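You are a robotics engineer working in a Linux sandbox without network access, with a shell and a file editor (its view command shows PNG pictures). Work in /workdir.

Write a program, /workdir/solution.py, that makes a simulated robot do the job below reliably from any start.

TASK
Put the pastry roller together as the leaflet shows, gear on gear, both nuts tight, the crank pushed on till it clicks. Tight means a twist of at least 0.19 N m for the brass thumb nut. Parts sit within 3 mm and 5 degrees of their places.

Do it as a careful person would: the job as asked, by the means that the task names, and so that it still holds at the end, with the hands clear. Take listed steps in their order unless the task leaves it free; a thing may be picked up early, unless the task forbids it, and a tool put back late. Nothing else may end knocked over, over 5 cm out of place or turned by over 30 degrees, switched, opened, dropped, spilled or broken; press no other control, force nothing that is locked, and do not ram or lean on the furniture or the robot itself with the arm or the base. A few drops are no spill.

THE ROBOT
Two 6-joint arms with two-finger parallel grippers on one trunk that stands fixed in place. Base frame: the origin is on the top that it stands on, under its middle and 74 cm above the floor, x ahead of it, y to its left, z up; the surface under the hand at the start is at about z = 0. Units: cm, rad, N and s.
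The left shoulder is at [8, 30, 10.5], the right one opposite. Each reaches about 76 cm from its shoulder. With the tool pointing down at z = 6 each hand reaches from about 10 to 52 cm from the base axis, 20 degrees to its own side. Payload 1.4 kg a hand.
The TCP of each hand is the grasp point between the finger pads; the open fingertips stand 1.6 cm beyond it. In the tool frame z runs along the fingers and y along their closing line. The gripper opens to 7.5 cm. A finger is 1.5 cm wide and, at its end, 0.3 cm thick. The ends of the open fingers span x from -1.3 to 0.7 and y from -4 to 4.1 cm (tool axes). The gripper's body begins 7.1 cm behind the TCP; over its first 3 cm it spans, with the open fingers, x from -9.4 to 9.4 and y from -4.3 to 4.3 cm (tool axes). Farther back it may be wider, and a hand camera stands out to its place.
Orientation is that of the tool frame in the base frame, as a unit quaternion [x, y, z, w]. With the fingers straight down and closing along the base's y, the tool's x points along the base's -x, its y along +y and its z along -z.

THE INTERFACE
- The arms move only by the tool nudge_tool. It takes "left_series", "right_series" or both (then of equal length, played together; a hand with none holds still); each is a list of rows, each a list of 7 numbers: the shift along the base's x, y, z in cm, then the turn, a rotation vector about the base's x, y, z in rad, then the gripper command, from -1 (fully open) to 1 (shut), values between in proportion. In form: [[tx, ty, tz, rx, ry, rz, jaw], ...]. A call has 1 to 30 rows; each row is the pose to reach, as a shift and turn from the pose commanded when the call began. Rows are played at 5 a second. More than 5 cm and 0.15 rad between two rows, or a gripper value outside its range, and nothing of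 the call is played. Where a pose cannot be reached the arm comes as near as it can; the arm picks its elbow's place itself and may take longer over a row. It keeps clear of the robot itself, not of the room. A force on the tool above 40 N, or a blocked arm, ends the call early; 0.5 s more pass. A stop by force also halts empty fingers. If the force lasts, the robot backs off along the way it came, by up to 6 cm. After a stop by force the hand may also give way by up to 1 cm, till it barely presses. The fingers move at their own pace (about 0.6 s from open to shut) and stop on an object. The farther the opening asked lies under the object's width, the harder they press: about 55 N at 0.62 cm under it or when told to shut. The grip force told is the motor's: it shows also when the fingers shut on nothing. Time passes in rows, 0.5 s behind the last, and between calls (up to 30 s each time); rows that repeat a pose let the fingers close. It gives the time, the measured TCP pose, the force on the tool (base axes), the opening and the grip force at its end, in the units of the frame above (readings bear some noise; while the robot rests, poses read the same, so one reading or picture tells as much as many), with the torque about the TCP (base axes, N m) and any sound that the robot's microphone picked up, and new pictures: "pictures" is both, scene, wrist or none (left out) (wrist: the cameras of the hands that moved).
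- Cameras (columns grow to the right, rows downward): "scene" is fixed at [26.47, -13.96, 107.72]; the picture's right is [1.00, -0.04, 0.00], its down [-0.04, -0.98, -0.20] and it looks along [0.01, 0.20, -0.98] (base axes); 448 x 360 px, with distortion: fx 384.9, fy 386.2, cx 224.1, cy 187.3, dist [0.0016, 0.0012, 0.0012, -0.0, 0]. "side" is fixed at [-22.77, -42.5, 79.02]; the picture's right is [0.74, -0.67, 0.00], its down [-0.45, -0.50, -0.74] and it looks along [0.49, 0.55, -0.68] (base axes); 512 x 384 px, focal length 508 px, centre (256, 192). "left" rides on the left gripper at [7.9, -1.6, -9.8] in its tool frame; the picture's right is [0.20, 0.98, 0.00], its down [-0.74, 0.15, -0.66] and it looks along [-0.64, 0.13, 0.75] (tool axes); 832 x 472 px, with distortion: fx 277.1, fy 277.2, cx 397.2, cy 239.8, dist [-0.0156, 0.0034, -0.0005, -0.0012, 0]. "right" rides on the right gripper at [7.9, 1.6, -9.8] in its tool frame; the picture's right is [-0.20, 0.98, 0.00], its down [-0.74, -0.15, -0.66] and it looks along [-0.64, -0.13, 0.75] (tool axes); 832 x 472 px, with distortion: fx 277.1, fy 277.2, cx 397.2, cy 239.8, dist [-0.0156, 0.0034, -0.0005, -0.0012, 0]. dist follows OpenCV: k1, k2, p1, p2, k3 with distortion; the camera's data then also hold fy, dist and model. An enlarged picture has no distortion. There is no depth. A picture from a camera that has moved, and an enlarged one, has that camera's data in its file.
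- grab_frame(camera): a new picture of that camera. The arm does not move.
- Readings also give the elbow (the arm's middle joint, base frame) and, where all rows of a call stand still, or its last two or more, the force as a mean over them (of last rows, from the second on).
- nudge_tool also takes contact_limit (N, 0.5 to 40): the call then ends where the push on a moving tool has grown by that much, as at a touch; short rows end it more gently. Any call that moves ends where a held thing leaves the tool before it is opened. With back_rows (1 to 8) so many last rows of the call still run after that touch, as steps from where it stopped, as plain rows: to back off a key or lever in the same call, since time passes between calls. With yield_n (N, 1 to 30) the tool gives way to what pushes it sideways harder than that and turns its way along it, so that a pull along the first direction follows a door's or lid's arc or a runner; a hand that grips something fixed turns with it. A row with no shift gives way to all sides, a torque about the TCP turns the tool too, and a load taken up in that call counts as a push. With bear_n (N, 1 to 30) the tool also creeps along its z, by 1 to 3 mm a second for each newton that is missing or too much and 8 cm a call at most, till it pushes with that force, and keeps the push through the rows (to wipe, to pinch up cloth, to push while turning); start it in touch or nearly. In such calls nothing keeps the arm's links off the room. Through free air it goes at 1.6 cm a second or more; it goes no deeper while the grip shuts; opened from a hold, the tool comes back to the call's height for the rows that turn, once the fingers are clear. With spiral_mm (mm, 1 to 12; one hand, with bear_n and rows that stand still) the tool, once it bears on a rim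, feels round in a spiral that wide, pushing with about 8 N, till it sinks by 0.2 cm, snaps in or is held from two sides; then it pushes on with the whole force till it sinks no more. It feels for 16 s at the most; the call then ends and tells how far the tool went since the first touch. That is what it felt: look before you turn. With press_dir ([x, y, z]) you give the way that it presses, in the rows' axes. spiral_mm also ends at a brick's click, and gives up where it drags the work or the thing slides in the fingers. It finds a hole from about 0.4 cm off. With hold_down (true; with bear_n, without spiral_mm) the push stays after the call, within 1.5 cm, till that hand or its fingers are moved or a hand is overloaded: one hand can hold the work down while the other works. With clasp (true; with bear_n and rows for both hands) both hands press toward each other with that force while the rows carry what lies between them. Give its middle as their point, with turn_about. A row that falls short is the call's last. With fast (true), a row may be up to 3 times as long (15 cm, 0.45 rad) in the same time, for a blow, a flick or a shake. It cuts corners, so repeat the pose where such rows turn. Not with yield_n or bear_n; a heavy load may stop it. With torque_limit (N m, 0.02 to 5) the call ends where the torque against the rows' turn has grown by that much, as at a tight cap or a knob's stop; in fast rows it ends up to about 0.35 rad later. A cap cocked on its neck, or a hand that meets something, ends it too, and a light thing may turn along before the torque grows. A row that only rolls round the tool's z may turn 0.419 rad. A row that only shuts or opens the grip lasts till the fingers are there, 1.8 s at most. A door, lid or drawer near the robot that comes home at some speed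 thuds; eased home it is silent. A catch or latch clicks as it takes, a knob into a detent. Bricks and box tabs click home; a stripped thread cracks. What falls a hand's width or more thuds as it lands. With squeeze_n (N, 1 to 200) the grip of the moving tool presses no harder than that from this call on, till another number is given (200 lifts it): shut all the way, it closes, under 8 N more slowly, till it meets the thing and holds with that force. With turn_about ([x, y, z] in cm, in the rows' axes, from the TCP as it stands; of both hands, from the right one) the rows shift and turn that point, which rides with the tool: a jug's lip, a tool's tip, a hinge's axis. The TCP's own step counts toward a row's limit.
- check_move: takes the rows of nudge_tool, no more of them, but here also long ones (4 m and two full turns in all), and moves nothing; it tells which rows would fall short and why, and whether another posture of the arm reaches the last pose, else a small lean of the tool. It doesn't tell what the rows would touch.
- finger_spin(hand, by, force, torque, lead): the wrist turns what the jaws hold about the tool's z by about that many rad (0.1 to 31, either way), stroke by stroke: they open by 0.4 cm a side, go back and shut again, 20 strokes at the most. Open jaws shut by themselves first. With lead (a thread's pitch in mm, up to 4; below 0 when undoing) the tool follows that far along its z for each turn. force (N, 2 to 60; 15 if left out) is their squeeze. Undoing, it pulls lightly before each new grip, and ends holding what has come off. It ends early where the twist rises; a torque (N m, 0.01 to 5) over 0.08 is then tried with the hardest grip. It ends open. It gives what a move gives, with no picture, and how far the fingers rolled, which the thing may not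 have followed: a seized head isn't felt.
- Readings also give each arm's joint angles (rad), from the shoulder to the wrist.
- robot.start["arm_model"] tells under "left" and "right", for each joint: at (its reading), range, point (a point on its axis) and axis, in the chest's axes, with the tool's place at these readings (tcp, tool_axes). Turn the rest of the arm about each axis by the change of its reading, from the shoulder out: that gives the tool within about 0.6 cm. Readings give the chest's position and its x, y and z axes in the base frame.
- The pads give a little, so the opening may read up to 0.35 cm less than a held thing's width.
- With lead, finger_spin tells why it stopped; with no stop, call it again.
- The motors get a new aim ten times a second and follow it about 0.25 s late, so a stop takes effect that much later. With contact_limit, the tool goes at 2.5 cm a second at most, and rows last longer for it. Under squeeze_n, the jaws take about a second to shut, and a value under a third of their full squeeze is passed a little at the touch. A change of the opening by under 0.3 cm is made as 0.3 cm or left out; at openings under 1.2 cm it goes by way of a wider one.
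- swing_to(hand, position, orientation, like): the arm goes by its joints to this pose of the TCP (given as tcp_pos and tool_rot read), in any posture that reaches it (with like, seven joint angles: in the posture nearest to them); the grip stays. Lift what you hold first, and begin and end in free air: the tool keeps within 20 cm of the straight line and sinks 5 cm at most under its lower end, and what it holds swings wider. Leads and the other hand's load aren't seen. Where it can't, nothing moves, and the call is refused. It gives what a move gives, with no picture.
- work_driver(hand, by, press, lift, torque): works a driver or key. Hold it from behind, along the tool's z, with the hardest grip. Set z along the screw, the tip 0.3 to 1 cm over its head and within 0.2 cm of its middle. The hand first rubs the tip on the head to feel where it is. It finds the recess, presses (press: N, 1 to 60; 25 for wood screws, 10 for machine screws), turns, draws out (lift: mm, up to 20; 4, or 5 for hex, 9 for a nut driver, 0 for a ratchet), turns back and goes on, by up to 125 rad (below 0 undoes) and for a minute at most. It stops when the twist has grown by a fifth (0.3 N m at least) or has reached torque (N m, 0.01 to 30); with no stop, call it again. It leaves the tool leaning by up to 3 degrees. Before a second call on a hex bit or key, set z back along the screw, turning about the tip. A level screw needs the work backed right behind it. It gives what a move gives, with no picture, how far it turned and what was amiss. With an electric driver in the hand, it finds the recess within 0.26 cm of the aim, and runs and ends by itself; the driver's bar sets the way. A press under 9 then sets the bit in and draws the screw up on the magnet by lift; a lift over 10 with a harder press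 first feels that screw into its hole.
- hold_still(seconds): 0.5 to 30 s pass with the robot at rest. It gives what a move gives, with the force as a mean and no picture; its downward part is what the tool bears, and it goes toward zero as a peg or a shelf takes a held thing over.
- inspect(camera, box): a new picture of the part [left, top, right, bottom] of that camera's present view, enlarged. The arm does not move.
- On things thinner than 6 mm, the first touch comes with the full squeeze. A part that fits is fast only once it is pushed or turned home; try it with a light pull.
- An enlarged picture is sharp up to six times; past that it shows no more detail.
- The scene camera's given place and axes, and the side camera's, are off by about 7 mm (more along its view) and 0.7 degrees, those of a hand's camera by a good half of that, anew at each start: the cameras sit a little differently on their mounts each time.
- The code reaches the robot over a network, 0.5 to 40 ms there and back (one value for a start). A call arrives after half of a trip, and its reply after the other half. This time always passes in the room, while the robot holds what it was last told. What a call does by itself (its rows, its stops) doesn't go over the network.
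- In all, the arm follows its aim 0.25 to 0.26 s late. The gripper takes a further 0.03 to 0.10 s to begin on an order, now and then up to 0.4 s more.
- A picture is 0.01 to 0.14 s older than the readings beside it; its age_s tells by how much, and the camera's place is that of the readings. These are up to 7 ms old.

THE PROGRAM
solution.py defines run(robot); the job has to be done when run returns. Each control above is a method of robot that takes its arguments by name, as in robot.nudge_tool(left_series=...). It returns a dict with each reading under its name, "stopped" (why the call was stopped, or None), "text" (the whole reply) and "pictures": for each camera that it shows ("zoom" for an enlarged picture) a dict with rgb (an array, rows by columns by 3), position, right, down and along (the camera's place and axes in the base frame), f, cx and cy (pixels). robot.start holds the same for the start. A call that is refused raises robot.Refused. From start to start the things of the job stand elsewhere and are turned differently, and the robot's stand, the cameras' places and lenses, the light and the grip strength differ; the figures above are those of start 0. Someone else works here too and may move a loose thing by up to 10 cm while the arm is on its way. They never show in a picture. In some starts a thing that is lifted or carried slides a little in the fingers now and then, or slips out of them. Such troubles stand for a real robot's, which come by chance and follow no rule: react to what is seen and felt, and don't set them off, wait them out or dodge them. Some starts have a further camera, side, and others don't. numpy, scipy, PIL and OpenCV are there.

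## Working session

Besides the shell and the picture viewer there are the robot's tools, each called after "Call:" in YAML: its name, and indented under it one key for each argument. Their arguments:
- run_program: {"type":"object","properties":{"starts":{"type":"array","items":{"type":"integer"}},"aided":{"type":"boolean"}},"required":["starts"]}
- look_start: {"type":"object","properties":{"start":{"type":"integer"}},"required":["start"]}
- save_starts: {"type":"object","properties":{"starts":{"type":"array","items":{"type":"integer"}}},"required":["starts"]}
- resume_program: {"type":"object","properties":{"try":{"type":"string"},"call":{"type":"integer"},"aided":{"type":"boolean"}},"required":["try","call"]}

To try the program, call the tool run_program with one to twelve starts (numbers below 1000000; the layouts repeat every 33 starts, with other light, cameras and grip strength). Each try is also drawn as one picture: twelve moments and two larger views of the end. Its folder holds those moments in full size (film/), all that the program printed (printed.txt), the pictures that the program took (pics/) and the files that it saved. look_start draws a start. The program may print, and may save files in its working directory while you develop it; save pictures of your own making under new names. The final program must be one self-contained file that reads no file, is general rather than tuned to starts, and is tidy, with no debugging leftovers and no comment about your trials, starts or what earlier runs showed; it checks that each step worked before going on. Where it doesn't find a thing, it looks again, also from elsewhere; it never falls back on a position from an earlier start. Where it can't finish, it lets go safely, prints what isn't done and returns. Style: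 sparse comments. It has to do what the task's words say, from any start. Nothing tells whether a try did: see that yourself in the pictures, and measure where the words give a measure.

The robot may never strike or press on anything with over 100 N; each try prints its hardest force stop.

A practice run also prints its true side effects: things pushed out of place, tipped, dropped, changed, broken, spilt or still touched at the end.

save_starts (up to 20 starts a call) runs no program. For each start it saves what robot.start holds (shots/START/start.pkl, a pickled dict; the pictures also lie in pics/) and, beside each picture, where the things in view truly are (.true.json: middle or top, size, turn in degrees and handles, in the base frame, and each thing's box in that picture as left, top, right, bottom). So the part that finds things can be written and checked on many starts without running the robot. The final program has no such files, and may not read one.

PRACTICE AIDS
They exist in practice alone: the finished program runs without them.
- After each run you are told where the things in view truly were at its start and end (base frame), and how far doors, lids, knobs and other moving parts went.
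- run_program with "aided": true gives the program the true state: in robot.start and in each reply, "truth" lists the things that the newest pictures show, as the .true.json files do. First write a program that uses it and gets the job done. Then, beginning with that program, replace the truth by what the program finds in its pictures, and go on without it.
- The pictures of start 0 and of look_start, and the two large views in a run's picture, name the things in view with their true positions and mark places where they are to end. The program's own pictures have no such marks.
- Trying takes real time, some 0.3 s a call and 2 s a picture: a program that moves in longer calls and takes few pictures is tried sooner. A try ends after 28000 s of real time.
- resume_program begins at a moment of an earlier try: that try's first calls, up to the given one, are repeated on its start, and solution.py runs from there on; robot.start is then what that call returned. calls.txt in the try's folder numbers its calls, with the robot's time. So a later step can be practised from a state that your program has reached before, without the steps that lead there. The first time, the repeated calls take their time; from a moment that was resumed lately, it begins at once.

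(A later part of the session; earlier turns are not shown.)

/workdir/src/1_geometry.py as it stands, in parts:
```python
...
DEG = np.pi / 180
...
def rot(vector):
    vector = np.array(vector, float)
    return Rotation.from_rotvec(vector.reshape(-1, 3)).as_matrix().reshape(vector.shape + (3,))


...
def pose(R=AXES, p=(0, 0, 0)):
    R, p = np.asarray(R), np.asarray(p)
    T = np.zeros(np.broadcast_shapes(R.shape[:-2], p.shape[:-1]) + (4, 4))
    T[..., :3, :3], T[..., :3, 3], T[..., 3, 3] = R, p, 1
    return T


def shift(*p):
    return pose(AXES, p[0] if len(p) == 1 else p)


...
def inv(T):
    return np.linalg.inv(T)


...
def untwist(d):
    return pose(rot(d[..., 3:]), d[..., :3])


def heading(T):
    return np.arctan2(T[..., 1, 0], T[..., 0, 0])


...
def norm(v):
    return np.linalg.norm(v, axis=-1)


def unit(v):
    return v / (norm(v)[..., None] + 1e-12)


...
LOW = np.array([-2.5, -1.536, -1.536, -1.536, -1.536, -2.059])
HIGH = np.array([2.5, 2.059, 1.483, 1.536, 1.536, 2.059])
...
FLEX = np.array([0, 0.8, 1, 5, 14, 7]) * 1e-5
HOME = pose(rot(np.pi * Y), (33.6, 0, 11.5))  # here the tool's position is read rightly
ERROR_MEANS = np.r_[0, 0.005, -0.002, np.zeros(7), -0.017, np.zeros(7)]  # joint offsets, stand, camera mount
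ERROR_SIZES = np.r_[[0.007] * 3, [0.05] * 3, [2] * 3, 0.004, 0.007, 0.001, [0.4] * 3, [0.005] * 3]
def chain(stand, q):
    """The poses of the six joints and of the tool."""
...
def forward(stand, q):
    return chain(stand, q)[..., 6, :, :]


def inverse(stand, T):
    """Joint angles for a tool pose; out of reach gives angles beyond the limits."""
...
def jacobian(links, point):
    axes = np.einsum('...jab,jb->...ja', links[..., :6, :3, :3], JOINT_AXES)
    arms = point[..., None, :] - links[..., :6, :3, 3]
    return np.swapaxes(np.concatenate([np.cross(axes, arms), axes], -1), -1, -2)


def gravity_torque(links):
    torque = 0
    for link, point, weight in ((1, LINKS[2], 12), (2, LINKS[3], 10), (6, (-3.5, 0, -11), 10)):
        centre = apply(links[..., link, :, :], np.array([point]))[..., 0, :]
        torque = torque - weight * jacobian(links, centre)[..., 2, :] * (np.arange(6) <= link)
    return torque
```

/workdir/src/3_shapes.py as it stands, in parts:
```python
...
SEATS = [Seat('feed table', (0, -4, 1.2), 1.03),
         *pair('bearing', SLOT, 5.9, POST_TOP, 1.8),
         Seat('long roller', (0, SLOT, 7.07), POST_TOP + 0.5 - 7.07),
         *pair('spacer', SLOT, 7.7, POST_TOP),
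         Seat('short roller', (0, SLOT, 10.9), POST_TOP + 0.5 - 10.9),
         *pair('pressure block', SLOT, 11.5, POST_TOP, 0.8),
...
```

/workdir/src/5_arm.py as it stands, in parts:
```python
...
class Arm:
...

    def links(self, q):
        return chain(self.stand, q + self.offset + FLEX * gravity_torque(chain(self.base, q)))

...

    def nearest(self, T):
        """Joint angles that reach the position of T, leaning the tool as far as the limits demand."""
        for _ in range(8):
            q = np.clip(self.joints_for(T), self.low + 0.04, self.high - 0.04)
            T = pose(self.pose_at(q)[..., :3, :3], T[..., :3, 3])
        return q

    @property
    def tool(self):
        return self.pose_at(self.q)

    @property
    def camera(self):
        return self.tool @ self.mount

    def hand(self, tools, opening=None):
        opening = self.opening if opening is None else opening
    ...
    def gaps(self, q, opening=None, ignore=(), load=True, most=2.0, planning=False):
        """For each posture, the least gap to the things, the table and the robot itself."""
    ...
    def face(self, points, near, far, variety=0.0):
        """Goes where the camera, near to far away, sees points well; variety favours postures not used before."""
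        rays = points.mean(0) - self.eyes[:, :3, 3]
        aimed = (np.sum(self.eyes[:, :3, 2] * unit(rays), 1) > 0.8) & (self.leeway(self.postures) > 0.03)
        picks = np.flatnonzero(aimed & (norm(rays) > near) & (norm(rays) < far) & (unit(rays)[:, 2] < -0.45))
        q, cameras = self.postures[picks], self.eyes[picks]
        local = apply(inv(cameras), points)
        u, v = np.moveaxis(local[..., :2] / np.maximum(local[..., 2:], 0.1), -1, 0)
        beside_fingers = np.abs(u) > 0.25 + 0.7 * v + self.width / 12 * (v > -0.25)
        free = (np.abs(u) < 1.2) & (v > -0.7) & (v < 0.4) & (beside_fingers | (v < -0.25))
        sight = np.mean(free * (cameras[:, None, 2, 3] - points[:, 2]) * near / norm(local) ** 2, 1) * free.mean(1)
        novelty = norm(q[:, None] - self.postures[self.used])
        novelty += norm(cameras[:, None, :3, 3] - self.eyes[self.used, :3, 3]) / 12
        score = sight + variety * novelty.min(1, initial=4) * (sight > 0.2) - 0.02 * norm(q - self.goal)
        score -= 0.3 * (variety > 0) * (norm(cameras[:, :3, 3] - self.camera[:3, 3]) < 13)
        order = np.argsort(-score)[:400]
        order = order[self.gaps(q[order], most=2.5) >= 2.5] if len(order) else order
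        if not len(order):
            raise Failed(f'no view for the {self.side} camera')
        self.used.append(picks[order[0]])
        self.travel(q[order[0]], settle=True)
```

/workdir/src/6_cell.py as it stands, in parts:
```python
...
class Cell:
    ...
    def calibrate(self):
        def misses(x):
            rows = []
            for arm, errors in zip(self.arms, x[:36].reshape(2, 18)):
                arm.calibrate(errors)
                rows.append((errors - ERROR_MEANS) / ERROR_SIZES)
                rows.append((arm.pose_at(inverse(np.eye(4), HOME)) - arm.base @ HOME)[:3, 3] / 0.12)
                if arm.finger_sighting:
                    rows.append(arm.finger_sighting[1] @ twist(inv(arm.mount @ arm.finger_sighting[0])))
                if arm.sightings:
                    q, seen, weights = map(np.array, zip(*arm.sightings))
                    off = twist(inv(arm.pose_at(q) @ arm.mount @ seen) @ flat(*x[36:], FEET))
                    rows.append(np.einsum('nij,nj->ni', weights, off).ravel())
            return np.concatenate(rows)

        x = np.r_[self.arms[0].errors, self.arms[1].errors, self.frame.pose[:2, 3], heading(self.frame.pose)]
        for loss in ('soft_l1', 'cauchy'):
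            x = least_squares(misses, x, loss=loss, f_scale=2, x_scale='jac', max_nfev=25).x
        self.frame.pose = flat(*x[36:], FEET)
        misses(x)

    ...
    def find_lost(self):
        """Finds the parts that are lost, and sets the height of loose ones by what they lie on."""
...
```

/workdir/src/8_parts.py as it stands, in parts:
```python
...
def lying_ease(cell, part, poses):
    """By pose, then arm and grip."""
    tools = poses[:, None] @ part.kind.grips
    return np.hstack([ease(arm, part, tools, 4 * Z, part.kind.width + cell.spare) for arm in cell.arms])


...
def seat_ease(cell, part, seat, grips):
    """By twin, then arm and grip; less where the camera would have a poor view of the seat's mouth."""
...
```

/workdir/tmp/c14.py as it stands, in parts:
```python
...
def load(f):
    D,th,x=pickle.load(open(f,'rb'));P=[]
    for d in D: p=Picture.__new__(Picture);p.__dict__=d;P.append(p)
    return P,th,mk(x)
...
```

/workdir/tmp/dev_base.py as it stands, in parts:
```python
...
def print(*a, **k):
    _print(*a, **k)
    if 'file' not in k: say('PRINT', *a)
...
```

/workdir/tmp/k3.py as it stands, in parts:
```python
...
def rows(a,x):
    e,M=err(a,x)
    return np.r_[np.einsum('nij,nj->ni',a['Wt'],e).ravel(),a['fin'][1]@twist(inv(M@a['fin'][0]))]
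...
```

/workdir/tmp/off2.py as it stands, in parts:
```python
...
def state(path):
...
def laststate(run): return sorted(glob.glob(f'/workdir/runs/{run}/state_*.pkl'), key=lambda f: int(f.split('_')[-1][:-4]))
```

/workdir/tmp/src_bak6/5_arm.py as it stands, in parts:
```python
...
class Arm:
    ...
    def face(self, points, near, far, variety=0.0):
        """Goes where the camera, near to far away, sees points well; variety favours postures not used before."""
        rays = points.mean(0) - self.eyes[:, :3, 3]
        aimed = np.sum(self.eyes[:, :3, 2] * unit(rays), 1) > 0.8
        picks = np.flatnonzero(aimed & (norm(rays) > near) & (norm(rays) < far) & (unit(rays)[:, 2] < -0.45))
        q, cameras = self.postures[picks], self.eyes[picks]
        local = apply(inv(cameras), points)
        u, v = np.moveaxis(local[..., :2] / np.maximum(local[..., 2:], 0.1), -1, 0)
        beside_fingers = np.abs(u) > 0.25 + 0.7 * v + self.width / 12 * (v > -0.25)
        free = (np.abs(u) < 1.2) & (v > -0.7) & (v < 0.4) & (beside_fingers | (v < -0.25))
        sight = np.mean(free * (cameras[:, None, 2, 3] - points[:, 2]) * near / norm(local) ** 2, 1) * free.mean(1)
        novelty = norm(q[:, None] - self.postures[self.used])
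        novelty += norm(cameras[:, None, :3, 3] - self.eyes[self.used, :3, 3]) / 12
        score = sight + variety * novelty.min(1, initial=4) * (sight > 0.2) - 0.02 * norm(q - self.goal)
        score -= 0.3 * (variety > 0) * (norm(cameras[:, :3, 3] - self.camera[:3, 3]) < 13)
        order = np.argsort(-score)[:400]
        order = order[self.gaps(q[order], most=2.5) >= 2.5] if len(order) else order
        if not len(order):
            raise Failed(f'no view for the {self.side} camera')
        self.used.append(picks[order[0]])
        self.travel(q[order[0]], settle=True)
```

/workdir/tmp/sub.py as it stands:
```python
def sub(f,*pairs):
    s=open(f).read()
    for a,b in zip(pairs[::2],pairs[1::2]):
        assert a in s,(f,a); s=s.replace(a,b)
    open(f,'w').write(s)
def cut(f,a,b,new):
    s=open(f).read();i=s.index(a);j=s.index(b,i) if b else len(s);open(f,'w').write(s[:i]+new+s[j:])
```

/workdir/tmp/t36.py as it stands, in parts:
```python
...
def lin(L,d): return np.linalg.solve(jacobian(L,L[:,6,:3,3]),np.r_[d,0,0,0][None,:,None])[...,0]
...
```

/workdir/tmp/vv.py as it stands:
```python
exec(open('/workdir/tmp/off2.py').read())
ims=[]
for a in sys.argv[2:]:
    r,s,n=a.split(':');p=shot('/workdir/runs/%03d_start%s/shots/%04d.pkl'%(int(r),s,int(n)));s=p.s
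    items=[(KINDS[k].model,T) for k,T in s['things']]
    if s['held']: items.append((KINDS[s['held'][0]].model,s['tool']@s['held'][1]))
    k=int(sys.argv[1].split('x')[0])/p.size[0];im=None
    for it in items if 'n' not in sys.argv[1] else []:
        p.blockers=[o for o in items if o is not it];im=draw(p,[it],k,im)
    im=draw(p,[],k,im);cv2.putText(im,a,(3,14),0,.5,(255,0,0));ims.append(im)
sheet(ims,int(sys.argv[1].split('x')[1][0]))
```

```bash
cd /workdir && cp -r src tmp/src_bak10 && cat tmp/ed.py tmp/sub.py | head -30; grep -n "\.low\b\|\.high\b\|leeway\|joints_for\|\.offset\b" src/*.py | cut -c1-150; cat > tmp/t37.py <<'EOF'
exec(open('/workdir/tmp/t36.py').read().split("if __name__")[0])
for r,shots in (('039_start193','041_start193'),('039_start193',)*2,('038_start160',)*2,('036_start135',)*2,('038_start172',)*2,('035_start152',)*2):
    st=pickle.load(open(laststate(r)[0],'rb')); out=[]
    for f in glob.glob(f'/workdir/runs/{shots}/shots/*'):
        s=pickle.load(open(f,'rb')); a=st['arms'][s['side']=='right']; x=a['errors']; q=s['q'][None]
        L=chain(a['base'],q); d=lin(L,x[6:9]); d*=min(1,.15/np.abs(d).max()); t=q+x[:6]+FLEX*gravity_torque(L)
        out.append(((t+d)[0,3],t[0,3]))
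    out=np.array(sorted(out)[-12:]); print(shots,out[:,0],out[:,1].round(2))
EOF
OMP_NUM_THREADS=1 python tmp/t37.py
```

```text
from sub import *
f='../src/7_frame.py'
cut(f,'def move_frame(',None,'''def frame_grip(cell, side, poses, missed):
    """The arm and the grip on a cheek that take the frame through most of the poses, and through how many."""
    choices = []
    for arm, number in itertools.product(cell.arms, range(len(CHEEK_GRIPS))):
        grip = shift(side * CHEEK, SLOT, 0) @ CHEEK_GRIPS[number]
        q, above = arm.joints_for(poses @ grip), arm.joints_for(OVER_CHEEK @ poses[0] @ grip)
        count = np.argmin(np.r_[(arm.leeway(q) > 0.1) & (arm.gaps(q, 7.5, [cell.frame]) > 1), False])
        if count > 1 and arm.gaps(q[:1], 7.5)[0] > 0.15:
            worth = count + np.minimum(arm.leeway(q[:count]), 0.3).min() - 0.4 * norm(grip[:2, 2])
            doubt = max(0, -arm.leeway(above)) + missed.count((arm, grip.tolist()))
            choices.append((worth - 10 * doubt, arm, grip, count))
    if not choices:
        raise Failed('no hand can take hold of the frame')
    return max(choices, key=lambda choice: choice[0])[1:]


def move_frame(cell):
    missed = []
    for _ in range(16):
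        if handy(cell, cell.frame.pose, 5):
            return
        route = frame_route(cell)
        say('route', [n for n, _ in route], route[-1][1][:2, 3], heading(route[-1][1]) / DEG)
        side = MOVES[route[0][0]][0]
        route = list(itertools.takewhile(lambda step: MOVES[step[0]][0] == side, route))
        for arm in cell.arms:
            arm.park()
        arm, grip, count = frame_grip(cell, side, np.array([cell.frame.pose] + [T for _, T in route]), missed)
src/2_model.py:80:        self.low, self.high = points.min(0), points.max(0)
src/2_model.py:81:        self.centre, self.radius = (self.low + self.high) / 2, norm(self.high - self.low) / 2
src/2_model.py:143:    near = np.all((points > model.low - most) & (points < model.high + most), -1)
src/4_vision.py:246:            free[near] = ~np.all((local > model.low + 0.4) & (local < model.high - 0.4), -1).any(1)
src/5_arm.py:43:        self.errors, self.offset = errors, errors[:6]
src/5_arm.py:45:        self.low, self.high = LOW - np.minimum(self.offset + 0.03, 0), HIGH - np.maximum(self.offset - 0.03, 0)
src/5_arm.py:54:        return chain(self.stand, q + self.offset + FLEX * gravity_torque(chain(self.base, q)))
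src/5_arm.py:59:    def joints_for(self, T):
src/5_arm.py:60:        q = inverse(self.stand, T) - self.offset
src/5_arm.py:63:    def leeway(self, q):
src/5_arm.py:65:        return np.minimum(q - self.low, self.high - q).min(-1)
src/5_arm.py:70:            q = np.clip(self.joints_for(T), self.low + 0.04, self.high - 0.04)
src/5_arm.py:266:        aimed = (np.sum(self.eyes[:, :3, 2] * unit(rays), 1) > 0.8) & (self.leeway(self.postures) > 0.03)
src/7_frame.py:86:        q, above = arm.joints_for(poses @ grip), arm.joints_for(OVER_CHEEK @ poses[0] @ grip)
src/7_frame.py:87:        count = np.argmin(np.r_[(arm.leeway(q) > 0.1) & (arm.gaps(q, 7.5, [cell.frame]) > 1), False])
src/7_frame.py:89:            worth = count + np.minimum(arm.leeway(q[:count]), 0.3).min() - 0.4 * norm(grip[:2, 2])
src/7_frame.py:90:            doubt = max(0, -arm.leeway(above)) + missed.count((arm, grip.tolist()))
src/8_parts.py:9:    q = arm.joints_for(np.array([np.eye(4), shift(away)])[:, None] @ tools[firsts])
src/8_parts.py:10:    slack = np.minimum.reduce([arm.leeway(q), q[..., 2] + 1.05, 1.25 - np.abs(q[..., 4])]).min(0)
src/8_parts.py:257:        return self.offset() @ self.seat.out
src/8_parts.py:281:        q = self.arm.joints_for(self.tool(outs))
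src/8_parts.py:282:        gaps = np.where(self.arm.leeway(q) > 0, self.arm.gaps(q, self.part.kind.width + 0.7, load=False), -1)
src/8_parts.py:283:        say('lowest', gaps, self.arm.leeway(q).min())
src/8_parts.py:299:            say('after', self.offset(), self.arm.reading['force'])
src/8_parts.py:310:            places.append(self.offset())
src/8_parts.py:330:            say('before', self.offset())
src/8_parts.py:342:            say('felt', self.offset())
src/9_fasten.py:12:    good = arm.leeway(arm.joints_for(T @ turn(Z, yaws) @ NUT_HOLD)) > 0.05
src/9_fasten.py:37:    say('on stud', fitting.offset())
src/9_fasten.py:78:        say('push', force, fitting.offset(), arm.reading['force'], arm.opening)
041_start193 [1.471 1.475 1.48  1.483 1.483 1.506 1.51  1.526 1.531 1.544 1.576 1.577] [1.44 1.43 1.41 1.51 1.39 1.49 1.51 1.46 1.49 1.49 1.43 1.46]
039_start193 [1.477 1.477 1.492 1.492 1.509 1.511 1.531 1.537 1.544 1.544 1.544 1.544] [1.46 1.46 1.47 1.47 1.57 1.57 1.5  1.49 1.46 1.46 1.46 1.46]
038_start160 [1.463 1.463 1.465 1.471 1.479 1.479 1.485 1.502 1.502 1.506 1.536 1.536] [1.47 1.47 1.45 1.5  1.49 1.49 1.48 1.46 1.46 1.45 1.49 1.49]
036_start135 [1.502 1.504 1.505 1.505 1.505 1.512 1.515 1.515 1.528 1.53  1.554 1.554] [1.53 1.53 1.52 1.52 1.48 1.53 1.51 1.51 1.49 1.53 1.51 1.51]
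038_start172 [1.54  1.54  1.542 1.542 1.549 1.552 1.557 1.559 1.57  1.571 1.573 1.575] [1.53 1.53 1.53 1.53 1.56 1.54 1.51 1.58 1.5  1.53 1.54 1.54]
035_start152 [1.473 1.477 1.478 1.478 1.485 1.488 1.495 1.5   1.504 1.509 1.509 1.518] [1.47 1.48 1.48 1.48 1.5  1.52 1.49 1.46 1.5  1.52 1.52 1.52]
```

```bash
cd /workdir/tmp && cat sub.py && cat > ed.py <<'EOF'
from sub import *
f='../src/5_arm.py'
sub(f,'''        self.errors, self.offset = errors, errors[:6]
        self.stand, self.mount = self.base @ untwist(errors[6:12]), self.given_mount @ untwist(errors[12:])
        self.low, self.high = LOW - np.minimum(self.offset + 0.03, 0), HIGH - np.maximum(self.offset - 0.03, 0)
''','''        self.errors, self.offset, self.bias = errors, errors[:6], errors[6:9]
        self.stand, self.mount = self.base @ pose(rot(errors[9:12])), self.given_mount @ untwist(errors[12:])
''')
cut(f,'    def links(self, q):','    @property\n    def tool(self)','''    def error(self, q):
        """How far the true joint angles lie from those read. The bias of the tool's position takes 0.15 rad at most."""
        links = chain(self.base, q)
        bias = np.linalg.inv(jacobian(links, links[..., 6, :3, 3]) + 1e-6 * np.eye(6))[..., :3] @ self.bias
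        bias /= np.maximum(1, np.abs(bias).max(-1, keepdims=True) / 0.15)
        return self.offset + bias + FLEX * gravity_torque(links)

    def links(self, q):
        return chain(self.stand, q + self.error(q))

    def pose_at(self, q):
        return self.links(q)[..., 6, :, :]

    def joints_for(self, T):
        q = true = inverse(self.stand, T)
        for _ in range(3 + int(norm(self.bias))):
            q = true - self.error(q)
        return q

    def limits(self, q):
        error = self.error(q)
        return LOW - np.minimum(error + 0.035, 0), HIGH - np.maximum(error - 0.035, 0)

    def leeway(self, q):
        """How far the joints are from their nearest limit."""
        low, high = self.limits(q)
        return np.minimum(q - low, high - q).min(-1)

    def nearest(self, T):
        """Joint angles that reach the position of T, leaning the tool as far as the limits demand."""
        for _ in range(8):
            wanted = self.joints_for(T)
            low, high = self.limits(wanted)
            q = np.clip(wanted, low + 0.04, high - 0.04)
            if np.all(q == wanted):
                break
            T = pose(self.pose_at(q)[..., :3, :3], T[..., :3, 3])
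        return q

''')
sub(f,'''        aimed = (np.sum(self.eyes[:, :3, 2] * unit(rays), 1) > 0.8) & (self.leeway(self.postures) > 0.03)
''','''        aimed = np.sum(self.eyes[:, :3, 2] * unit(rays), 1) > 0.8
''')
sub(f,'''        order = order[self.gaps(q[order], most=2.5) >= 2.5] if len(order) else order
''','''        if len(order):
            order = order[(self.leeway(q[order]) > 0.03) & (self.gaps(q[order], most=2.5) >= 2.5)]
''')
f='../src/6_cell.py'
sub(f,'''                rows.append((arm.pose_at(inverse(np.eye(4), HOME)) - arm.base @ HOME)[:3, 3] / 0.12)
''','''                rows.append(((forward(arm.stand, home + arm.offset) - arm.base @ HOME)[:3, 3] + arm.bias) / 0.12)
''')
sub(f,'''        x = np.r_[self.arms[0].errors,''','''        home = inverse(np.eye(4), HOME)
        home += FLEX * gravity_torque(chain(np.eye(4), home))
        x = np.r_[self.arms[0].errors,''')
sub('../src/1_geometry.py','# joint offsets, stand, camera mount',"# joints, position, stand's tilt, camera")
EOF
python ed.py; cd ..; cat tmp/t9.py; cat > tmp/t38.py <<'EOF'
exec(open('/workdir/tmp/off2.py').read())
for r,i in (('039_start193',1),('036_start171',1),('039_start182',1),('039_start178',0)):
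    c=state(laststate(r)[0]); a=c.arms[i]
    q=np.random.default_rng(0).uniform([-1.6,-.6,-1.05,-.5,-1.2,-2],[1.6,1.2,1.2,1.4,1.2,2],(5000,6)); T=a.pose_at(q)
    k=(T[:,2,3]<25)&(T[:,2,3]>0)&(T[:,2,2]<-.5)&(norm(a.links(q)[:,4,:2,3]-a.stand[:2,3])>14); q,T=q[k],T[k]
    t=time.time(); q2=a.joints_for(T); t=time.time()-t
    print(r,a.bias,len(q),np.percentile(norm((a.pose_at(q2)-T)[:,:3,3]),[50,90,99,100]),t)
t=time.time(); [a.nearest(T[i]) for i in range(100)]; print((time.time()-t)/100)
EOF
OMP_NUM_THREADS=1 python tmp/t38.py
```

```text
def sub(f,*pairs):
    s=open(f).read()
    for a,b in zip(pairs[::2],pairs[1::2]):
        assert a in s,(f,a); s=s.replace(a,b)
    open(f,'w').write(s)
def cut(f,a,b,new):
    s=open(f).read();i=s.index(a);j=s.index(b,i) if b else len(s);open(f,'w').write(s[:i]+new+s[j:])
exec(open('/workdir/tmp/off2.py').read()); exec(open('/workdir/tmp/lay2.py').read())
say=lambda *a:0
c=state(laststate('026_start0')[0])
for a in c.arms: a.held=None;a.calibrate(randerr(a));a.q=a.goal=a.parked.copy()
for s in (eval(sys.argv[1]) if ',' in sys.argv[1] else range(int(sys.argv[1]),33,2)):
    t0=time.time();miss=fill(c,s);c.join(c.parts[0],None)
    c.pegs=[(PEGS,p.pose) for p in c.parts if 'roller' in p.kind.name]
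    for a in c.arms:
        e=randerr(a)
        if len(sys.argv)>3: e[3]=float(sys.argv[3]);a.calibrate(e);e[6:9]-=(a.pose_at(inverse(np.eye(4),HOME))-a.base@HOME)[:3,3]
        a.calibrate(e)
    r=[] if handy(c,c.frame.pose,5) else frame_route(c)
    G=min([clearance([(FRAME,T[None])],c.things([c.frame]),3,False)[0] for _,T in r]+[3])
    if r: c.frame.pose=r[-1][1]
    for _ in range(50):
        e=np.random.normal(size=3)*[1,1,5*DEG]*float(sys.argv[2]);T=flat(*(c.frame.pose[:2,3]+e[:2]),heading(c.frame.pose)+e[2],FEET)
        if handy(c,T,5) and clearance([(FRAME,T[None])],c.things([c.frame]),2,False)[0]>.3: break
    c.frame.pose=T
    out=''
    for seat in SEATS:
        c.caution=1
        try:
            for n in range(5):
                for k in range(4):
                    for p in c.parts: p.lost=False
                    try: part,arm,grip,twin,spot=plan(c,seat,[p for p in c.parts if p.kind is seat.kind and p.seat is None]);break
                    except Failed:
                        out+='!'
                        if k==3: raise
                out+=arm.side[0]
                if spot is None: break
                part.pose=spot
            if seat.kind.name=='nut': y=swing(arm,c.frame.pose@seat.pose);out+='%d'%((y[0]-y[-1])/DEG)
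        except Failed as e:
            ps=[p for p in c.parts if p.kind is seat.kind and p.seat is None];ps[0].lost=False;print(seat.kind.name,'take',np.isfinite(np.vstack([lying_ease(c,p,p.pose[None]) for p in ps])).sum(),'seat',np.isfinite(seat_ease(c,ps[0],seat,seat.kind.grips)).sum())
            out+='FAIL';part=[p for p in c.parts if p.kind is seat.kind and p.seat is None][0];twin=np.eye(4)
        c.join(part,seat.pose@twin);out+=' '
    print(s,c.frame.pose[:2,3].round(),round(heading(c.frame.pose)/DEG),len(r),'gap %.1f'%G,out,len(miss),round(time.time()-t0),flush=True)
039_start193 [ 3.059 -0.383 -0.498] 1031 [0.    0.    0.    0.002] 0.030823707580566406
036_start171 [-2.116  0.181  0.074] 834 [0.    0.    0.    0.005] 0.02048206329345703
039_start182 [ 1.752  0.094 -0.376] 990 [0.    0.    0.001 0.004] 0.019394397735595703
039_start178 [-0.954  0.002  0.009] 891 [0.    0.001 0.011 0.022] 0.013846158981323242
0.0007747483253479004
```

```bash
cd /workdir && sed -i 's/for _ in range(3 + int(norm(self.bias))):/for _ in range(5):/' src/5_arm.py && sed -n 120,203p src/3_shapes.py; cat > tmp/t39.py <<'EOF'
exec(open('/workdir/tmp/off2.py').read())
for f in laststate('039_start177')[-7:]:
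    c=state(f); p=[p for p in c.parts if p.kind.name=='crank'][0]; p.lost=False; seat=SEATS[13]
    c.find_lost()
    for caution in (1,.25,0):
        c.caution=caution
        t=lying_ease(c,p,p.pose[None])[0]; s=seat_ease(c,p,seat,p.kind.grips).max(0)
        print(f[-8:],caution,p.centre,round(heading(p.pose)/DEG),'take',np.flatnonzero(np.isfinite(t)),'seat',np.flatnonzero(np.isfinite(s)))
a=c.arms[1]; tools=p.pose@p.kind.grips
for h in (0,4):
    q=a.joints_for(shift(0,0,h)@tools); print(np.c_[q,a.leeway(q),a.gaps(q,3,[p],False,.7,True)].round(2))
print([ (t.centre,heading(t.pose)/DEG) for t in c.trays])
EOF
OMP_NUM_THREADS=1 python tmp/t39.py; OMP_NUM_THREADS=1 python tmp/vv.py 620x3 39:177:746 39:177:750 39:177:879
```

```text
    def __init__(self, name, model, colour, anchor, step, period, rests=(0,)):
        self.name, self.model, self.colour, self.anchor, self.step = name, model, colour, anchor, step
        self.period, self.rests, self.falls = period, resting(model, turns(X, rests)), []

    def handled(self, width, grips, twins, weight=0.3):
        """width: between the fingers; twins: turns that leave it as good in its seat."""
        self.width, self.grips, self.twins, self.weight = width, grips, twins, weight
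        return self

    def tipping(self, about_x, about_y, *pinches):
        """How else it can lie after a fall, and how it can be taken then."""
        self.falls = [resting(self.model, turn(axis, angle * DEG))
                      for axis, angles in ((X, about_x), (Y, about_y)) for angle in angles]
        self.pinches, self.spans = map(np.array, zip(*itertools.chain(*pinches)))
        return self

    def apart(self, A, B):
        """About how far the surface moves from one pose to the other, symmetry aside."""
        M = inv(A) @ B
        swing = abs((heading(M) + self.period / 2) % self.period - self.period / 2) if self.period else 0
        return norm(apply(M, self.model.centre[None])[0] - self.model.centre) + self.model.radius * (
            swing + norm(M[:3, 2] - Z))


class Thing:
    def __init__(self, kind, T, score=0.0):
        self.kind, self.model, self.pose, self.score = kind, kind.model, T, score
        self.seat, self.lost, self.awkward = None, False, False

    @property
    def centre(self):
        return apply(self.pose, self.model.centre[None])[0]

    @property
    def points(self):
        return apply(self.pose, self.model.points)

    @property
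    def tipped(self):
        return len(self.kind.falls) > 0 and self.pose[2, 2] < 0.9

    def covers(self, spots, margin=0.3):
        """Whether spots lie within its footprint."""
        sides = ConvexHull(self.points[:, :2]).equations
        return (spots[..., :2] @ sides[:, :2].T + sides[:, 2]).max(-1) < margin


def block_kind(name, model, colour, anchor, spot, middle, shallow, falls=(90, 180)):
    holds = grips((90, 270), spot, range(-30, 41, 10))
    return Kind(name, model, colour, anchor, 0.4, np.pi).handled(2.7, holds, HALF_TURNS).tipping(
        falls, (90,), pinches(middle * Z, X, 2.7, shallow), pinches(middle * Z, Y, 3.4, shallow))


def roller_kind(name, model):
    holds = np.vstack([grips((0, 180), (ahead, -0.4), range(-20, 21, 10)) for ahead in (0, 2.8)])
    return Kind(name, model, 'black', (-10.6, 0, 0.8), 0.5, 2 * np.pi).handled(
        3.6, holds, turns(X, range(-30, 31, 10)), 3)


HALF_TURNS = turns(Z, (0, 180))
KINDS = {kind.name: kind for kind in (
    Kind('frame', FRAME, 'green', (0, 0, 1.2), 1.2, 2 * np.pi),
    Kind('narrow tray', tray_model(15, 11), 'steel', (0, 0, 0.4), 1.5, np.pi),
    Kind('wide tray', tray_model(15, 14), 'steel', (0, 0, 0.4), 1.5, np.pi),
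    block_kind('bearing', BEARING, 'brass', (0, 0.9, 1.4), (0.63, 1.1), 0.9, 0.3),
    block_kind('spacer', SPACER, 'black', (0, 0, 2.5), (0.2, 2.3), 1.6, 0),
    block_kind('pressure block', PRESSURE, 'red', (0, 0, 1.1), (0.1, 1.25), 0.72, 0.5, (90,)),
    roller_kind('long roller', LONG_ROLLER),
    roller_kind('short roller', SHORT_ROLLER),
    Kind('feed table', FEED_TABLE, 'grey', (0, 0, 7.3), 0.8, np.pi)
    .handled(4.2, np.vstack([grips((0, 180), (ahead, 6.3)) for ahead in (0, 2.5)]), HALF_TURNS, 1)
    .tipping((91.5, 180), (), *[pinches((0, y, 7), Z, 1.0) for y in (-0.8, 0.8)],
             *[pinches((x, 0, 1.5), X, 0.4) for x in (-5, 5)]),
    Kind('cap', CAP, 'green', (0, 0, 0.9), 0.4, np.pi)
    .handled(1.8, grips((90, 270), (0.1, 0.95)), HALF_TURNS)
    .tipping((), (90,), pinches(0.55 * Z, Y, 7.0, 0.65), pinches(0.55 * Z, X, 1.8, 0.65)),
    Kind('nut', NUT, 'brass', (0.7, 0, 1.3), 0.3, 0)
    .handled(2.56, grips(range(0, 360, 30), (0, 0.9), [-14]), turns(Z, range(0, 360, 15)))
    .tipping((40, 90, 180), (), *[pinches(1.05 * Z, axis, 2.56, 0.55) for axis in rot(np.outer((0, 1, 2), Z)) @ X]),
    Kind('crank', CRANK, 'green', (1.2, 0, 0.5), 0.4, 2 * np.pi, (0, 180))
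    .handled(2.2, np.vstack(shift(4.7, 4.4, 0) @ turns(X, (0, 180))[:, None] @ grips((0, 180), (0, 0))),
             turns(X, range(0, 360, 15))))}

_751.pkl 1 [ 42.793 -49.971   1.572] -80 take [] seat [ 5  6  7  8  9 10 21 22 23 24 28 29 30 31 32 33 34 36 37 38 42 43 44 45 46 47 48 49 50 51]
_751.pkl 0.25 [ 42.793 -49.971   1.572] -80 take [] seat [ 4  5  6  7  8  9 10 21 22 23 24 28 29 30 31 32 33 34 35 36 37 38 39 42 43 44 45 46 47 48 49 50 51]
_751.pkl 0 [ 42.793 -49.971   1.572] -80 take [] seat [ 4  5  6  7  8  9 10 21 22 23 24 28 29 30 31 32 33 34 35 36 37 38 39 42 43 44 45 46 47 48 49 50 51]
_769.pkl 1 [ 42.751 -49.991   1.532] -80 take [] seat [ 5  6  7  8  9 10 21 22 23 24 28 29 30 31 32 33 34 36 37 38 42 43 44 45 46 47 48 49 50 51]
_769.pkl 0.25 [ 42.751 -49.991   1.532] -80 take [] seat [ 4  5  6  7  8  9 10 21 22 23 24 28 29 30 31 32 33 34 35 36 37 38 39 42 43 44 45 46 47 48 49 50 51]
_769.pkl 0 [ 42.751 -49.991   1.532] -80 take [] seat [ 4  5  6  7  8  9 10 21 22 23 24 28 29 30 31 32 33 34 35 36 37 38 39 42 43 44 45 46 47 48 49 50 51]
_787.pkl 1 [ 42.736 -49.978   1.529] -80 take [] seat [ 5  6  7  8  9 10 21 22 23 24 28 29 30 31 32 33 34 36 37 38 42 43 44 45 46 47 48 49 50 51]
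_787.pkl 0.25 [ 42.736 -49.978   1.529] -80 take [] seat [ 4  5  6  7  8  9 10 21 22 23 24 28 29 30 31 32 33 34 35 36 37 38 39 42 43 44 45 46 47 48 49 50 51]
_787.pkl 0 [ 42.736 -49.978   1.529] -80 take [29 30] seat [ 4  5  6  7  8  9 10 21 22 23 24 28 29 30 31 32 33 34 35 36 37 38 39 42 43 44 45 46 47 48 49 50 51]
_804.pkl 1 [ 42.771 -50.061   1.582] -79 take [] seat [ 5  6  7  8  9 10 21 22 23 24 28 29 30 31 32 33 34 36 37 38 42 43 44 45 46 47 48 49 50 51]
_804.pkl 0.25 [ 42.771 -50.061   1.582] -79 take [] seat [ 4  5  6  7  8  9 10 21 22 23 24 28 29 30 31 32 33 34 35 36 37 38 39 42 43 44 45 46 47 48 49 50 51]
_804.pkl 0 [ 42.771 -50.061   1.582] -79 take [] seat [ 4  5  6  7  8  9 10 21 22 23 24 28 29 30 31 32 33 34 35 36 37 38 39 42 43 44 45 46 47 48 49 50 51]
_823.pkl 1 [ 42.72  -49.998   1.513] -81 take [] seat [ 5  6  7  8  9 10 21 22 23 24 28 29 30 31 32 33 34 36 37 38 42 43 44 45 46 47 48 49 50 51]
_823.pkl 0.25 [ 42.72  -49.998   1.513] -81 take [] seat [ 4  5  6  7  8  9 10 21 22 23 24 28 29 30 31 32 33 34 35 36 37 38 39 42 43 44 45 46 47 48 49 50 51]
_823.pkl 0 [ 42.72  -49.998   1.513] -81 take [29 30] seat [ 4  5  6  7  8  9 10 21 22 23 24 28 29 30 31 32 33 34 35 36 37 38 39 42 43 44 45 46 47 48 49 50 51]
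_842.pkl 1 [ 42.767 -50.007   1.55 ] -80 take [] seat [ 5  6  7  8  9 10 21 22 23 24 28 29 30 31 32 33 34 36 37 38 42 43 44 45 46 47 48 49 50 51]
_842.pkl 0.25 [ 42.767 -50.007   1.55 ] -80 take [] seat [ 4  5  6  7  8  9 10 21 22 23 24 28 29 30 31 32 33 34 35 36 37 38 39 42 43 44 45 46 47 48 49 50 51]
_842.pkl 0 [ 42.767 -50.007   1.55 ] -80 take [] seat [ 4  5  6  7  8  9 10 21 22 23 24 28 29 30 31 32 33 34 35 36 37 38 39 42 43 44 45 46 47 48 49 50 51]
_859.pkl 1 [ 42.763 -49.903   1.52 ] -80 take [] seat [ 5  6  7  8  9 10 21 22 23 24 28 29 30 31 32 33 34 36 37 38 42 43 44 45 46 47 48 49 50 51]
_859.pkl 0.25 [ 42.763 -49.903   1.52 ] -80 take [] seat [ 4  5  6  7  8  9 10 21 22 23 24 28 29 30 31 32 33 34 35 36 37 38 39 42 43 44 45 46 47 48 49 50 51]
_859.pkl 0 [ 42.763 -49.903   1.52 ] -80 take [] seat [ 4  5  6  7  8  9 10 21 22 23 24 28 29 30 31 32 33 34 35 36 37 38 39 42 43 44 45 46 47 48 49 50 51]
[[ -0.39   0.53  -0.     0.76  -0.44   0.92   0.78  -0.19]
 [ -0.45   0.61  -0.17   0.93  -0.28   0.9    0.61  -0.2 ]
 [ -0.51   0.72  -0.36   1.1   -0.13   0.87   0.43  -0.24]
 [ -0.56   0.87  -0.59   1.3    0.     0.82   0.23  -0.22]
 [ -0.6    1.07  -0.92   1.56   0.13   0.77  -0.02  -0.28]
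 [ -0.64   1.32  -2.99   3.53   0.24   0.71  -1.99   0.7 ]
 [ -0.67   1.37  -2.99   3.62   0.34   0.64  -2.08   0.7 ]
 [ -0.57   1.09  -0.97   1.84   0.38  -2.4   -0.34  -0.2 ]
 [ -0.52   0.87  -0.6    1.54   0.27  -2.31  -0.25  -0.2 ]
 [ -0.46   0.73  -0.36   1.32   0.14  -2.23  -0.17  -0.21]
 [ -0.4    0.62  -0.17   1.13   0.    -2.16  -0.1   -0.22]
 [ -0.34   0.55  -0.01   0.96  -0.15  -2.11  -0.05  -0.24]
 [ -0.28   0.5    0.13   0.79  -0.31  -2.06  -0.01  -0.22]
 [ -0.22   0.49   0.25   0.63  -0.48  -2.03   0.02  -0.21]
 [ -0.4    2.05  -0.81  -2.5   -0.41   2.18  -0.96 -26.16]
 [ -0.46   2.29  -3.    -0.63  -0.26   2.21  -1.47 -11.66]
 [ -0.52   2.26  -3.    -0.7   -0.11   2.24  -1.47 -11.09]
 [ -0.57   2.22  -3.    -0.77   0.03   2.29  -1.47 -10.32]
 [ -0.61   2.17  -3.    -0.85   0.15   2.34  -1.47  -9.36]
 [ -0.65   2.12  -3.    -0.93   0.26   2.41  -1.47  -8.22]
 [ -0.68   2.06  -3.    -1.03   0.36   2.48  -1.47  -6.9 ]
 [ -0.58   2.18  -3.    -1.1    0.4   -0.77  -1.47  -9.46]
 [ -0.53   2.22  -3.    -1.     0.29  -0.86  -1.47 -10.38]
 [ -0.47   2.26  -3.    -0.91   0.16  -0.94  -1.47 -11.08]
 [ -0.41   2.28  -3.    -0.83   0.02  -1.01  -1.47 -11.55]
 [ -0.35   2.03  -0.79  -2.71  -0.13  -1.07  -1.17 -25.6 ]
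 [ -0.28   1.89  -0.51  -2.78  -0.29  -1.12  -1.24 -23.53]
 [ -0.22   1.78  -0.3   -2.82  -0.46  -1.15  -1.28 -21.11]]
[[ -0.39   0.5   -0.11   0.9   -0.44   0.92   0.63   0.7 ]
 [ -0.45   0.59  -0.29   1.07  -0.28   0.9    0.46   0.7 ]
 [ -0.51   0.71  -0.5    1.26  -0.13   0.87   0.28   0.7 ]
 [ -0.56   0.88  -0.77   1.47   0.     0.82   0.06   0.7 ]
 [ -0.6    1.2   -2.99   3.51   0.13   0.77  -1.98   0.7 ]
 [ -0.64   1.25  -2.99   3.6    0.24   0.71  -2.06   0.7 ]
 [ -0.67   1.3   -2.99   3.69   0.34   0.64  -2.15   0.7 ]
 [ -0.57   1.19  -2.99   3.76   0.38  -2.39  -2.23   0.7 ]
 [ -0.52   0.88  -0.79   1.71   0.27  -2.31  -0.25   0.7 ]
 [ -0.46   0.72  -0.5    1.47   0.14  -2.23  -0.17   0.7 ]
 [ -0.4    0.6   -0.29   1.27   0.    -2.16  -0.1    0.7 ]
 [ -0.34   0.51  -0.11   1.1   -0.15  -2.11  -0.05   0.7 ]
 [ -0.28   0.46   0.04   0.94  -0.31  -2.06  -0.     0.7 ]
 [ -0.22   0.43   0.17   0.78  -0.48  -2.03   0.02   0.7 ]
 [ -0.4    1.84  -0.51  -2.59  -0.41   2.18  -1.06 -21.86]
 [ -0.46   1.96  -0.78  -2.52  -0.26   2.2   -0.99 -23.12]
 [ -0.52   2.2   -3.    -0.64  -0.11   2.24  -1.47  -9.87]
 [ -0.57   2.16  -3.    -0.71   0.03   2.29  -1.47  -9.07]
 [ -0.61   2.11  -3.    -0.79   0.15   2.34  -1.47  -8.06]
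 [ -0.65   2.06  -3.    -0.87   0.26   2.4   -1.47  -6.86]
 [ -0.68   2.    -3.    -0.97   0.36   2.48  -1.46  -5.47]
 [ -0.58   2.12  -3.    -1.05   0.4   -0.77  -1.47  -8.18]
 [ -0.53   2.16  -3.    -0.94   0.29  -0.86  -1.47  -9.15]
 [ -0.47   2.2   -3.    -0.85   0.16  -0.94  -1.47  -9.87]
 [ -0.41   1.95  -0.77  -2.73   0.02  -1.01  -1.2  -22.85]
 [ -0.35   1.82  -0.5   -2.79  -0.13  -1.07  -1.26 -21.33]
 [ -0.28   1.72  -0.29  -2.83  -0.29  -1.12  -1.29 -19.37]
 [ -0.22   1.62  -0.12  -2.84  -0.46  -1.15  -1.3  -17.03]]
[(array([33.728,  6.075,  0.6  ]), np.float64(3.6119199068924144)), (array([ 32.009, -47.599,   0.6  ]), np.float64(0.25026765847112276))]
```

View /workdir/tmp/a.png

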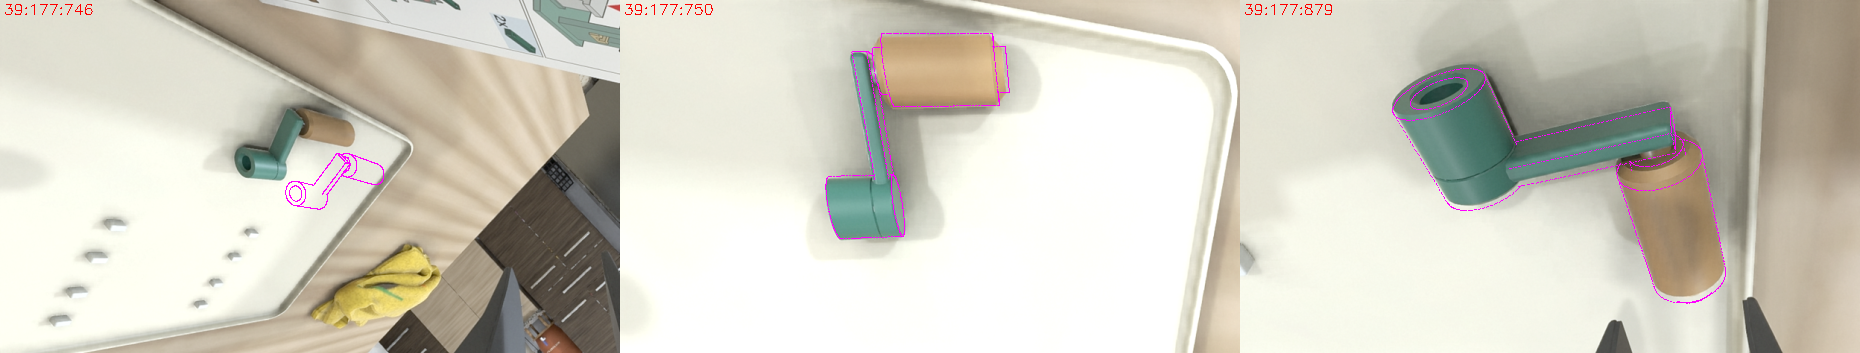

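```bash
cd /workdir && sed -n 1,119p src/3_shapes.py
```

```text
# The frame's own axes: x toward the crank, y away from the feed table.
CHEEK, SLOT, POST_TOP, STUD_TOP, STUD = 8.5, 2.0, 12.9, 15.35, 4.5
FEET, TRAY_FLOOR = 0.3, 0.4


def frame_model():
    m = Model(0.3, 'green').box((-10.5, 10.5), (-7, 7), (0, 1.2))
    for side in (-1, 1):
        x = side * CHEEK
        m.box((x - 0.8, x + 0.8), (-1.4, 5.4), (1, 5.9))
        m.rod((x, -0.5, 12.5), (x, -0.5, 14.2), 0.29, 'steel').rod((x, STUD, 12.5), (x, STUD, 15.3), 0.28, 'steel')
        for k in (-1, 1):
            m.box((x - 0.8, x + 0.8), (SLOT + 1.3 * k, SLOT + 3.4 * k), (5.8, POST_TOP))
            m.box((5 * side + 0.26 * k, 5 * side + 0.63 * k), (-6.37, -1.63), (1, 2.23))
            m.box((5 * side - 0.63, 5 * side + 0.63), (2 * k - 4, 2.37 * k - 4), (1, 2.23))
    return m.done(0.04)


def block_model(colour, height, notch):
    m = Model(0.12, colour)
    for xs, y in (((-1.35, -0.86), 1.7), ((-0.87, 0.87), 1.26), ((0.86, 1.35), 1.7)):
        m.box(xs, (-y, y), (0, height - notch))
        for k in (-1, 1) if notch else ():
            m.box(xs, (0.56 * k, y * k), (height - notch - 0.01, height))
    return m.done(0.02)


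def roller_model(end):
    m = Model(0.25, 'steel').rod((-6.85, 0, 0), (6.85, 0, 0), 1.8).rod((-7.05, 0, 0), (7.05, 0, 0), 1.6)
    return m.rod((-11.02, 0, 0), (end, 0, 0), 0.49).rod((-11, 0, 0), (-10.2, 0, 0), 1.85, 'black').done()


def crank_model():
    m = Model(0.12, 'green').rod((0, 0, 0), (2.35, 0, 0), 1.1).box((1.77, 2.27), (0, 4.95), (-0.62, 0.62))
    m.rod((2.82, 4.41, 0), (6.63, 4.41, 0), 1.1, 'wood').rod((2.43, 4.41, 0), (7.04, 4.41, 0), 0.7, 'wood')
    return m.ring(0 * X, -X, 0.68).done()


def tray_model(length, width):
    m = Model(0.8, 'steel').box((-length, length), (-width, width), (0, TRAY_FLOOR))
    for k in (-1, 1):
        m.box((k * length, k * (length - 0.6)), (-width, width), (0.1, 1.2))
        m.box((-length, length), (k * width, k * (width - 0.6)), (0.1, 1.2))
    return m.done()


@functools.cache
def fingers_model(opening):
    """Both fingers in the tool's frame."""
    m = Model(0.3, 'black', halo=0.12, contour=True)
    cuts = ((1.6, (-0.61, 0.62), (0, 0.27)), (-1.09, (-2.93, 0.62), (0.065, 0.76)),
            (-4, (-4.78, 0.64), (0.135, 1.95)), (-7.1, (-9.3, 0.72), (0.2, 3.1)))
    for side in (-1, 1):
        faces = [[(x, side * (opening / 2 + y), z) for x in xs for y in ys] for z, xs, ys in cuts]
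        for near, far in zip(faces, faces[1:]):
            m.convex(near + far)
    m.done()
    m.edges = m.edges[m.edges[:, 2] > -3.8]
    return m


def camera_model(mount):
    m = Model(0.8).rod((-3, 0, -12), mount[:3, 3] - 1.2 * mount[:3, 2], 0.6)
    return m.convex(apply(mount, np.array(list(itertools.product((-1.4, 1.4), (-1.4, 1.4), (-2.7, 0)))))).done()


PALM = Model(0.8, halo=0.4).box((-9.4, 1), (-4.3, 4.3), (-8.8, -7.1)).box((-9.2, -6), (-2, 2), (-11.2, -8))
PALM.rod((-4.4, 0, -8), (-4.4, 0, -20), 3.3).box((-9.4, 1), (-4.3, 4.3), (-7.2, -6.25)).done()
FRAME = frame_model()
BEARING = block_model('brass', 1.8, 1.12)
SPACER = block_model('black', 3.8, 1.1)
PRESSURE = block_model('red', 1.44, 0)
CAP = Model(0.12, 'green').box((-0.9, 0.9), (-3.5, 3.5), (0, 1.1))
CAP.ring(2.5 * Y + 1.1 * Z, Z, 0.37).ring(-2.5 * Y + 1.1 * Z, Z, 0.37).done(0.01)
NUT = Model(0.1, 'brass').rod((0, 0, 0.5), (0, 0, 1.6), 1.275).rod((0, 0, 0), (0, 0, 0.6), 0.7)
NUT.ring(1.6 * Z, Z, 0.33).ring(0 * Z, -Z, 0.42).done()
LONG_ROLLER, SHORT_ROLLER = roller_model(12.4), roller_model(10.0)
AXLE_END = Model(0.1).rod((10.4, 0, 0), (12.4, 0, 0), 0.49).done()
PEGS = Model(0.5).box((-6, -3), (-2, 2), (-1.8, -0.9)).box((3, 6), (-2, 2), (-1.8, -0.9)).done()  # round a roller
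FEED_TABLE = Model(0.2).box((-6, 6), (-2.1, 2.1), (6.5, 7.5), 'grey')
FEED_TABLE.box((-5.2, -4.8), (-1.93, 1.93), (0, 6.6)).box((4.8, 5.2), (-1.93, 1.93), (0, 6.6)).done(0.01)
CRANK = crank_model()
ARM_LINKS = {0: Model(1.5).rod((0, 0, 0), (0, 0, 14), 5).done(),
             1: Model(1.5).rod((0, 0, 0), (0, 0, 29), 4.2).done(),
             2: Model(1.5).rod((1, 0, 6), (26.5, 0, 6), 3.8).rod((0, 0, -2), (3, 0, 8), 5).done(),
             3: Model(1.2).rod((7.4, 0, -3.4), (7.4, 0, 6.5), 3.3).rod((0, 0, 0), (7.4, 0, 3), 3.6).done()}
TRUNK = Model(1.5).rod((0.5, 0, 0), (0.5, 0, 6), 4.8).rod((0.5, 0, 6), (-20, 0, 60), 2.5)
TRUNK.box((2.3, 9.7), (20, 40), (0, 2)).box((2.3, 9.7), (-40, -20), (0, 2)).done()
FAR_SIDE = Model(3).convex([(x, y, z) for x, z in ((50, 0), (70, 0), (68, 28)) for y in (-70, 70)]).done()
UNSEEN = Model(3).box((17, 70), (-70, 70), (0, 16)).box((47, 70), (-70, 70), (0, 26)).done()


def turns(axis, degrees):
    return turn(axis, np.array(degrees) * DEG)


def grips(yaws, spot, leans=range(-30, 31, 10)):
    """Tool poses from above. spot: where the fingertips pinch, toward the camera and up."""
    return np.array([turn(Z, yaw * DEG) @ shift(-spot[0], 0, spot[1]) @ turn(Y, np.pi + lean * DEG) @ shift(0, 0, -1)
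                     for yaw in yaws for lean in leans])


def pinches(point, axis, width, shallow=0.0):
    """Tool poses all round a closing axis through a point, each with the width between the fingers."""
    angles = np.add.outer(range(0, 360, 90), (-38, -20, 0, 20, 38)).ravel()
    first = pose(np.array([np.cross(axis, spokes(axis, 1)[0]), axis, spokes(axis, 1)[0]]).T, point)
    tools = first @ turns(Y, angles) @ turns(Z, (0, 180))[:, None] @ shift(0, 0, -1 - shallow)
    return [(tool, width) for tool in np.vstack(tools)]


def resting(model, poses):
    """The poses, each raised or lowered till the model stands on z = 0."""
    return shift(-apply(poses, np.vstack(model.corners))[..., 2].min(-1)[..., None] * Z) @ poses


class Kind:
    """A sort of thing. anchor: a point of a telling colour; period: of its turn about z; rests: how it lies."""
```

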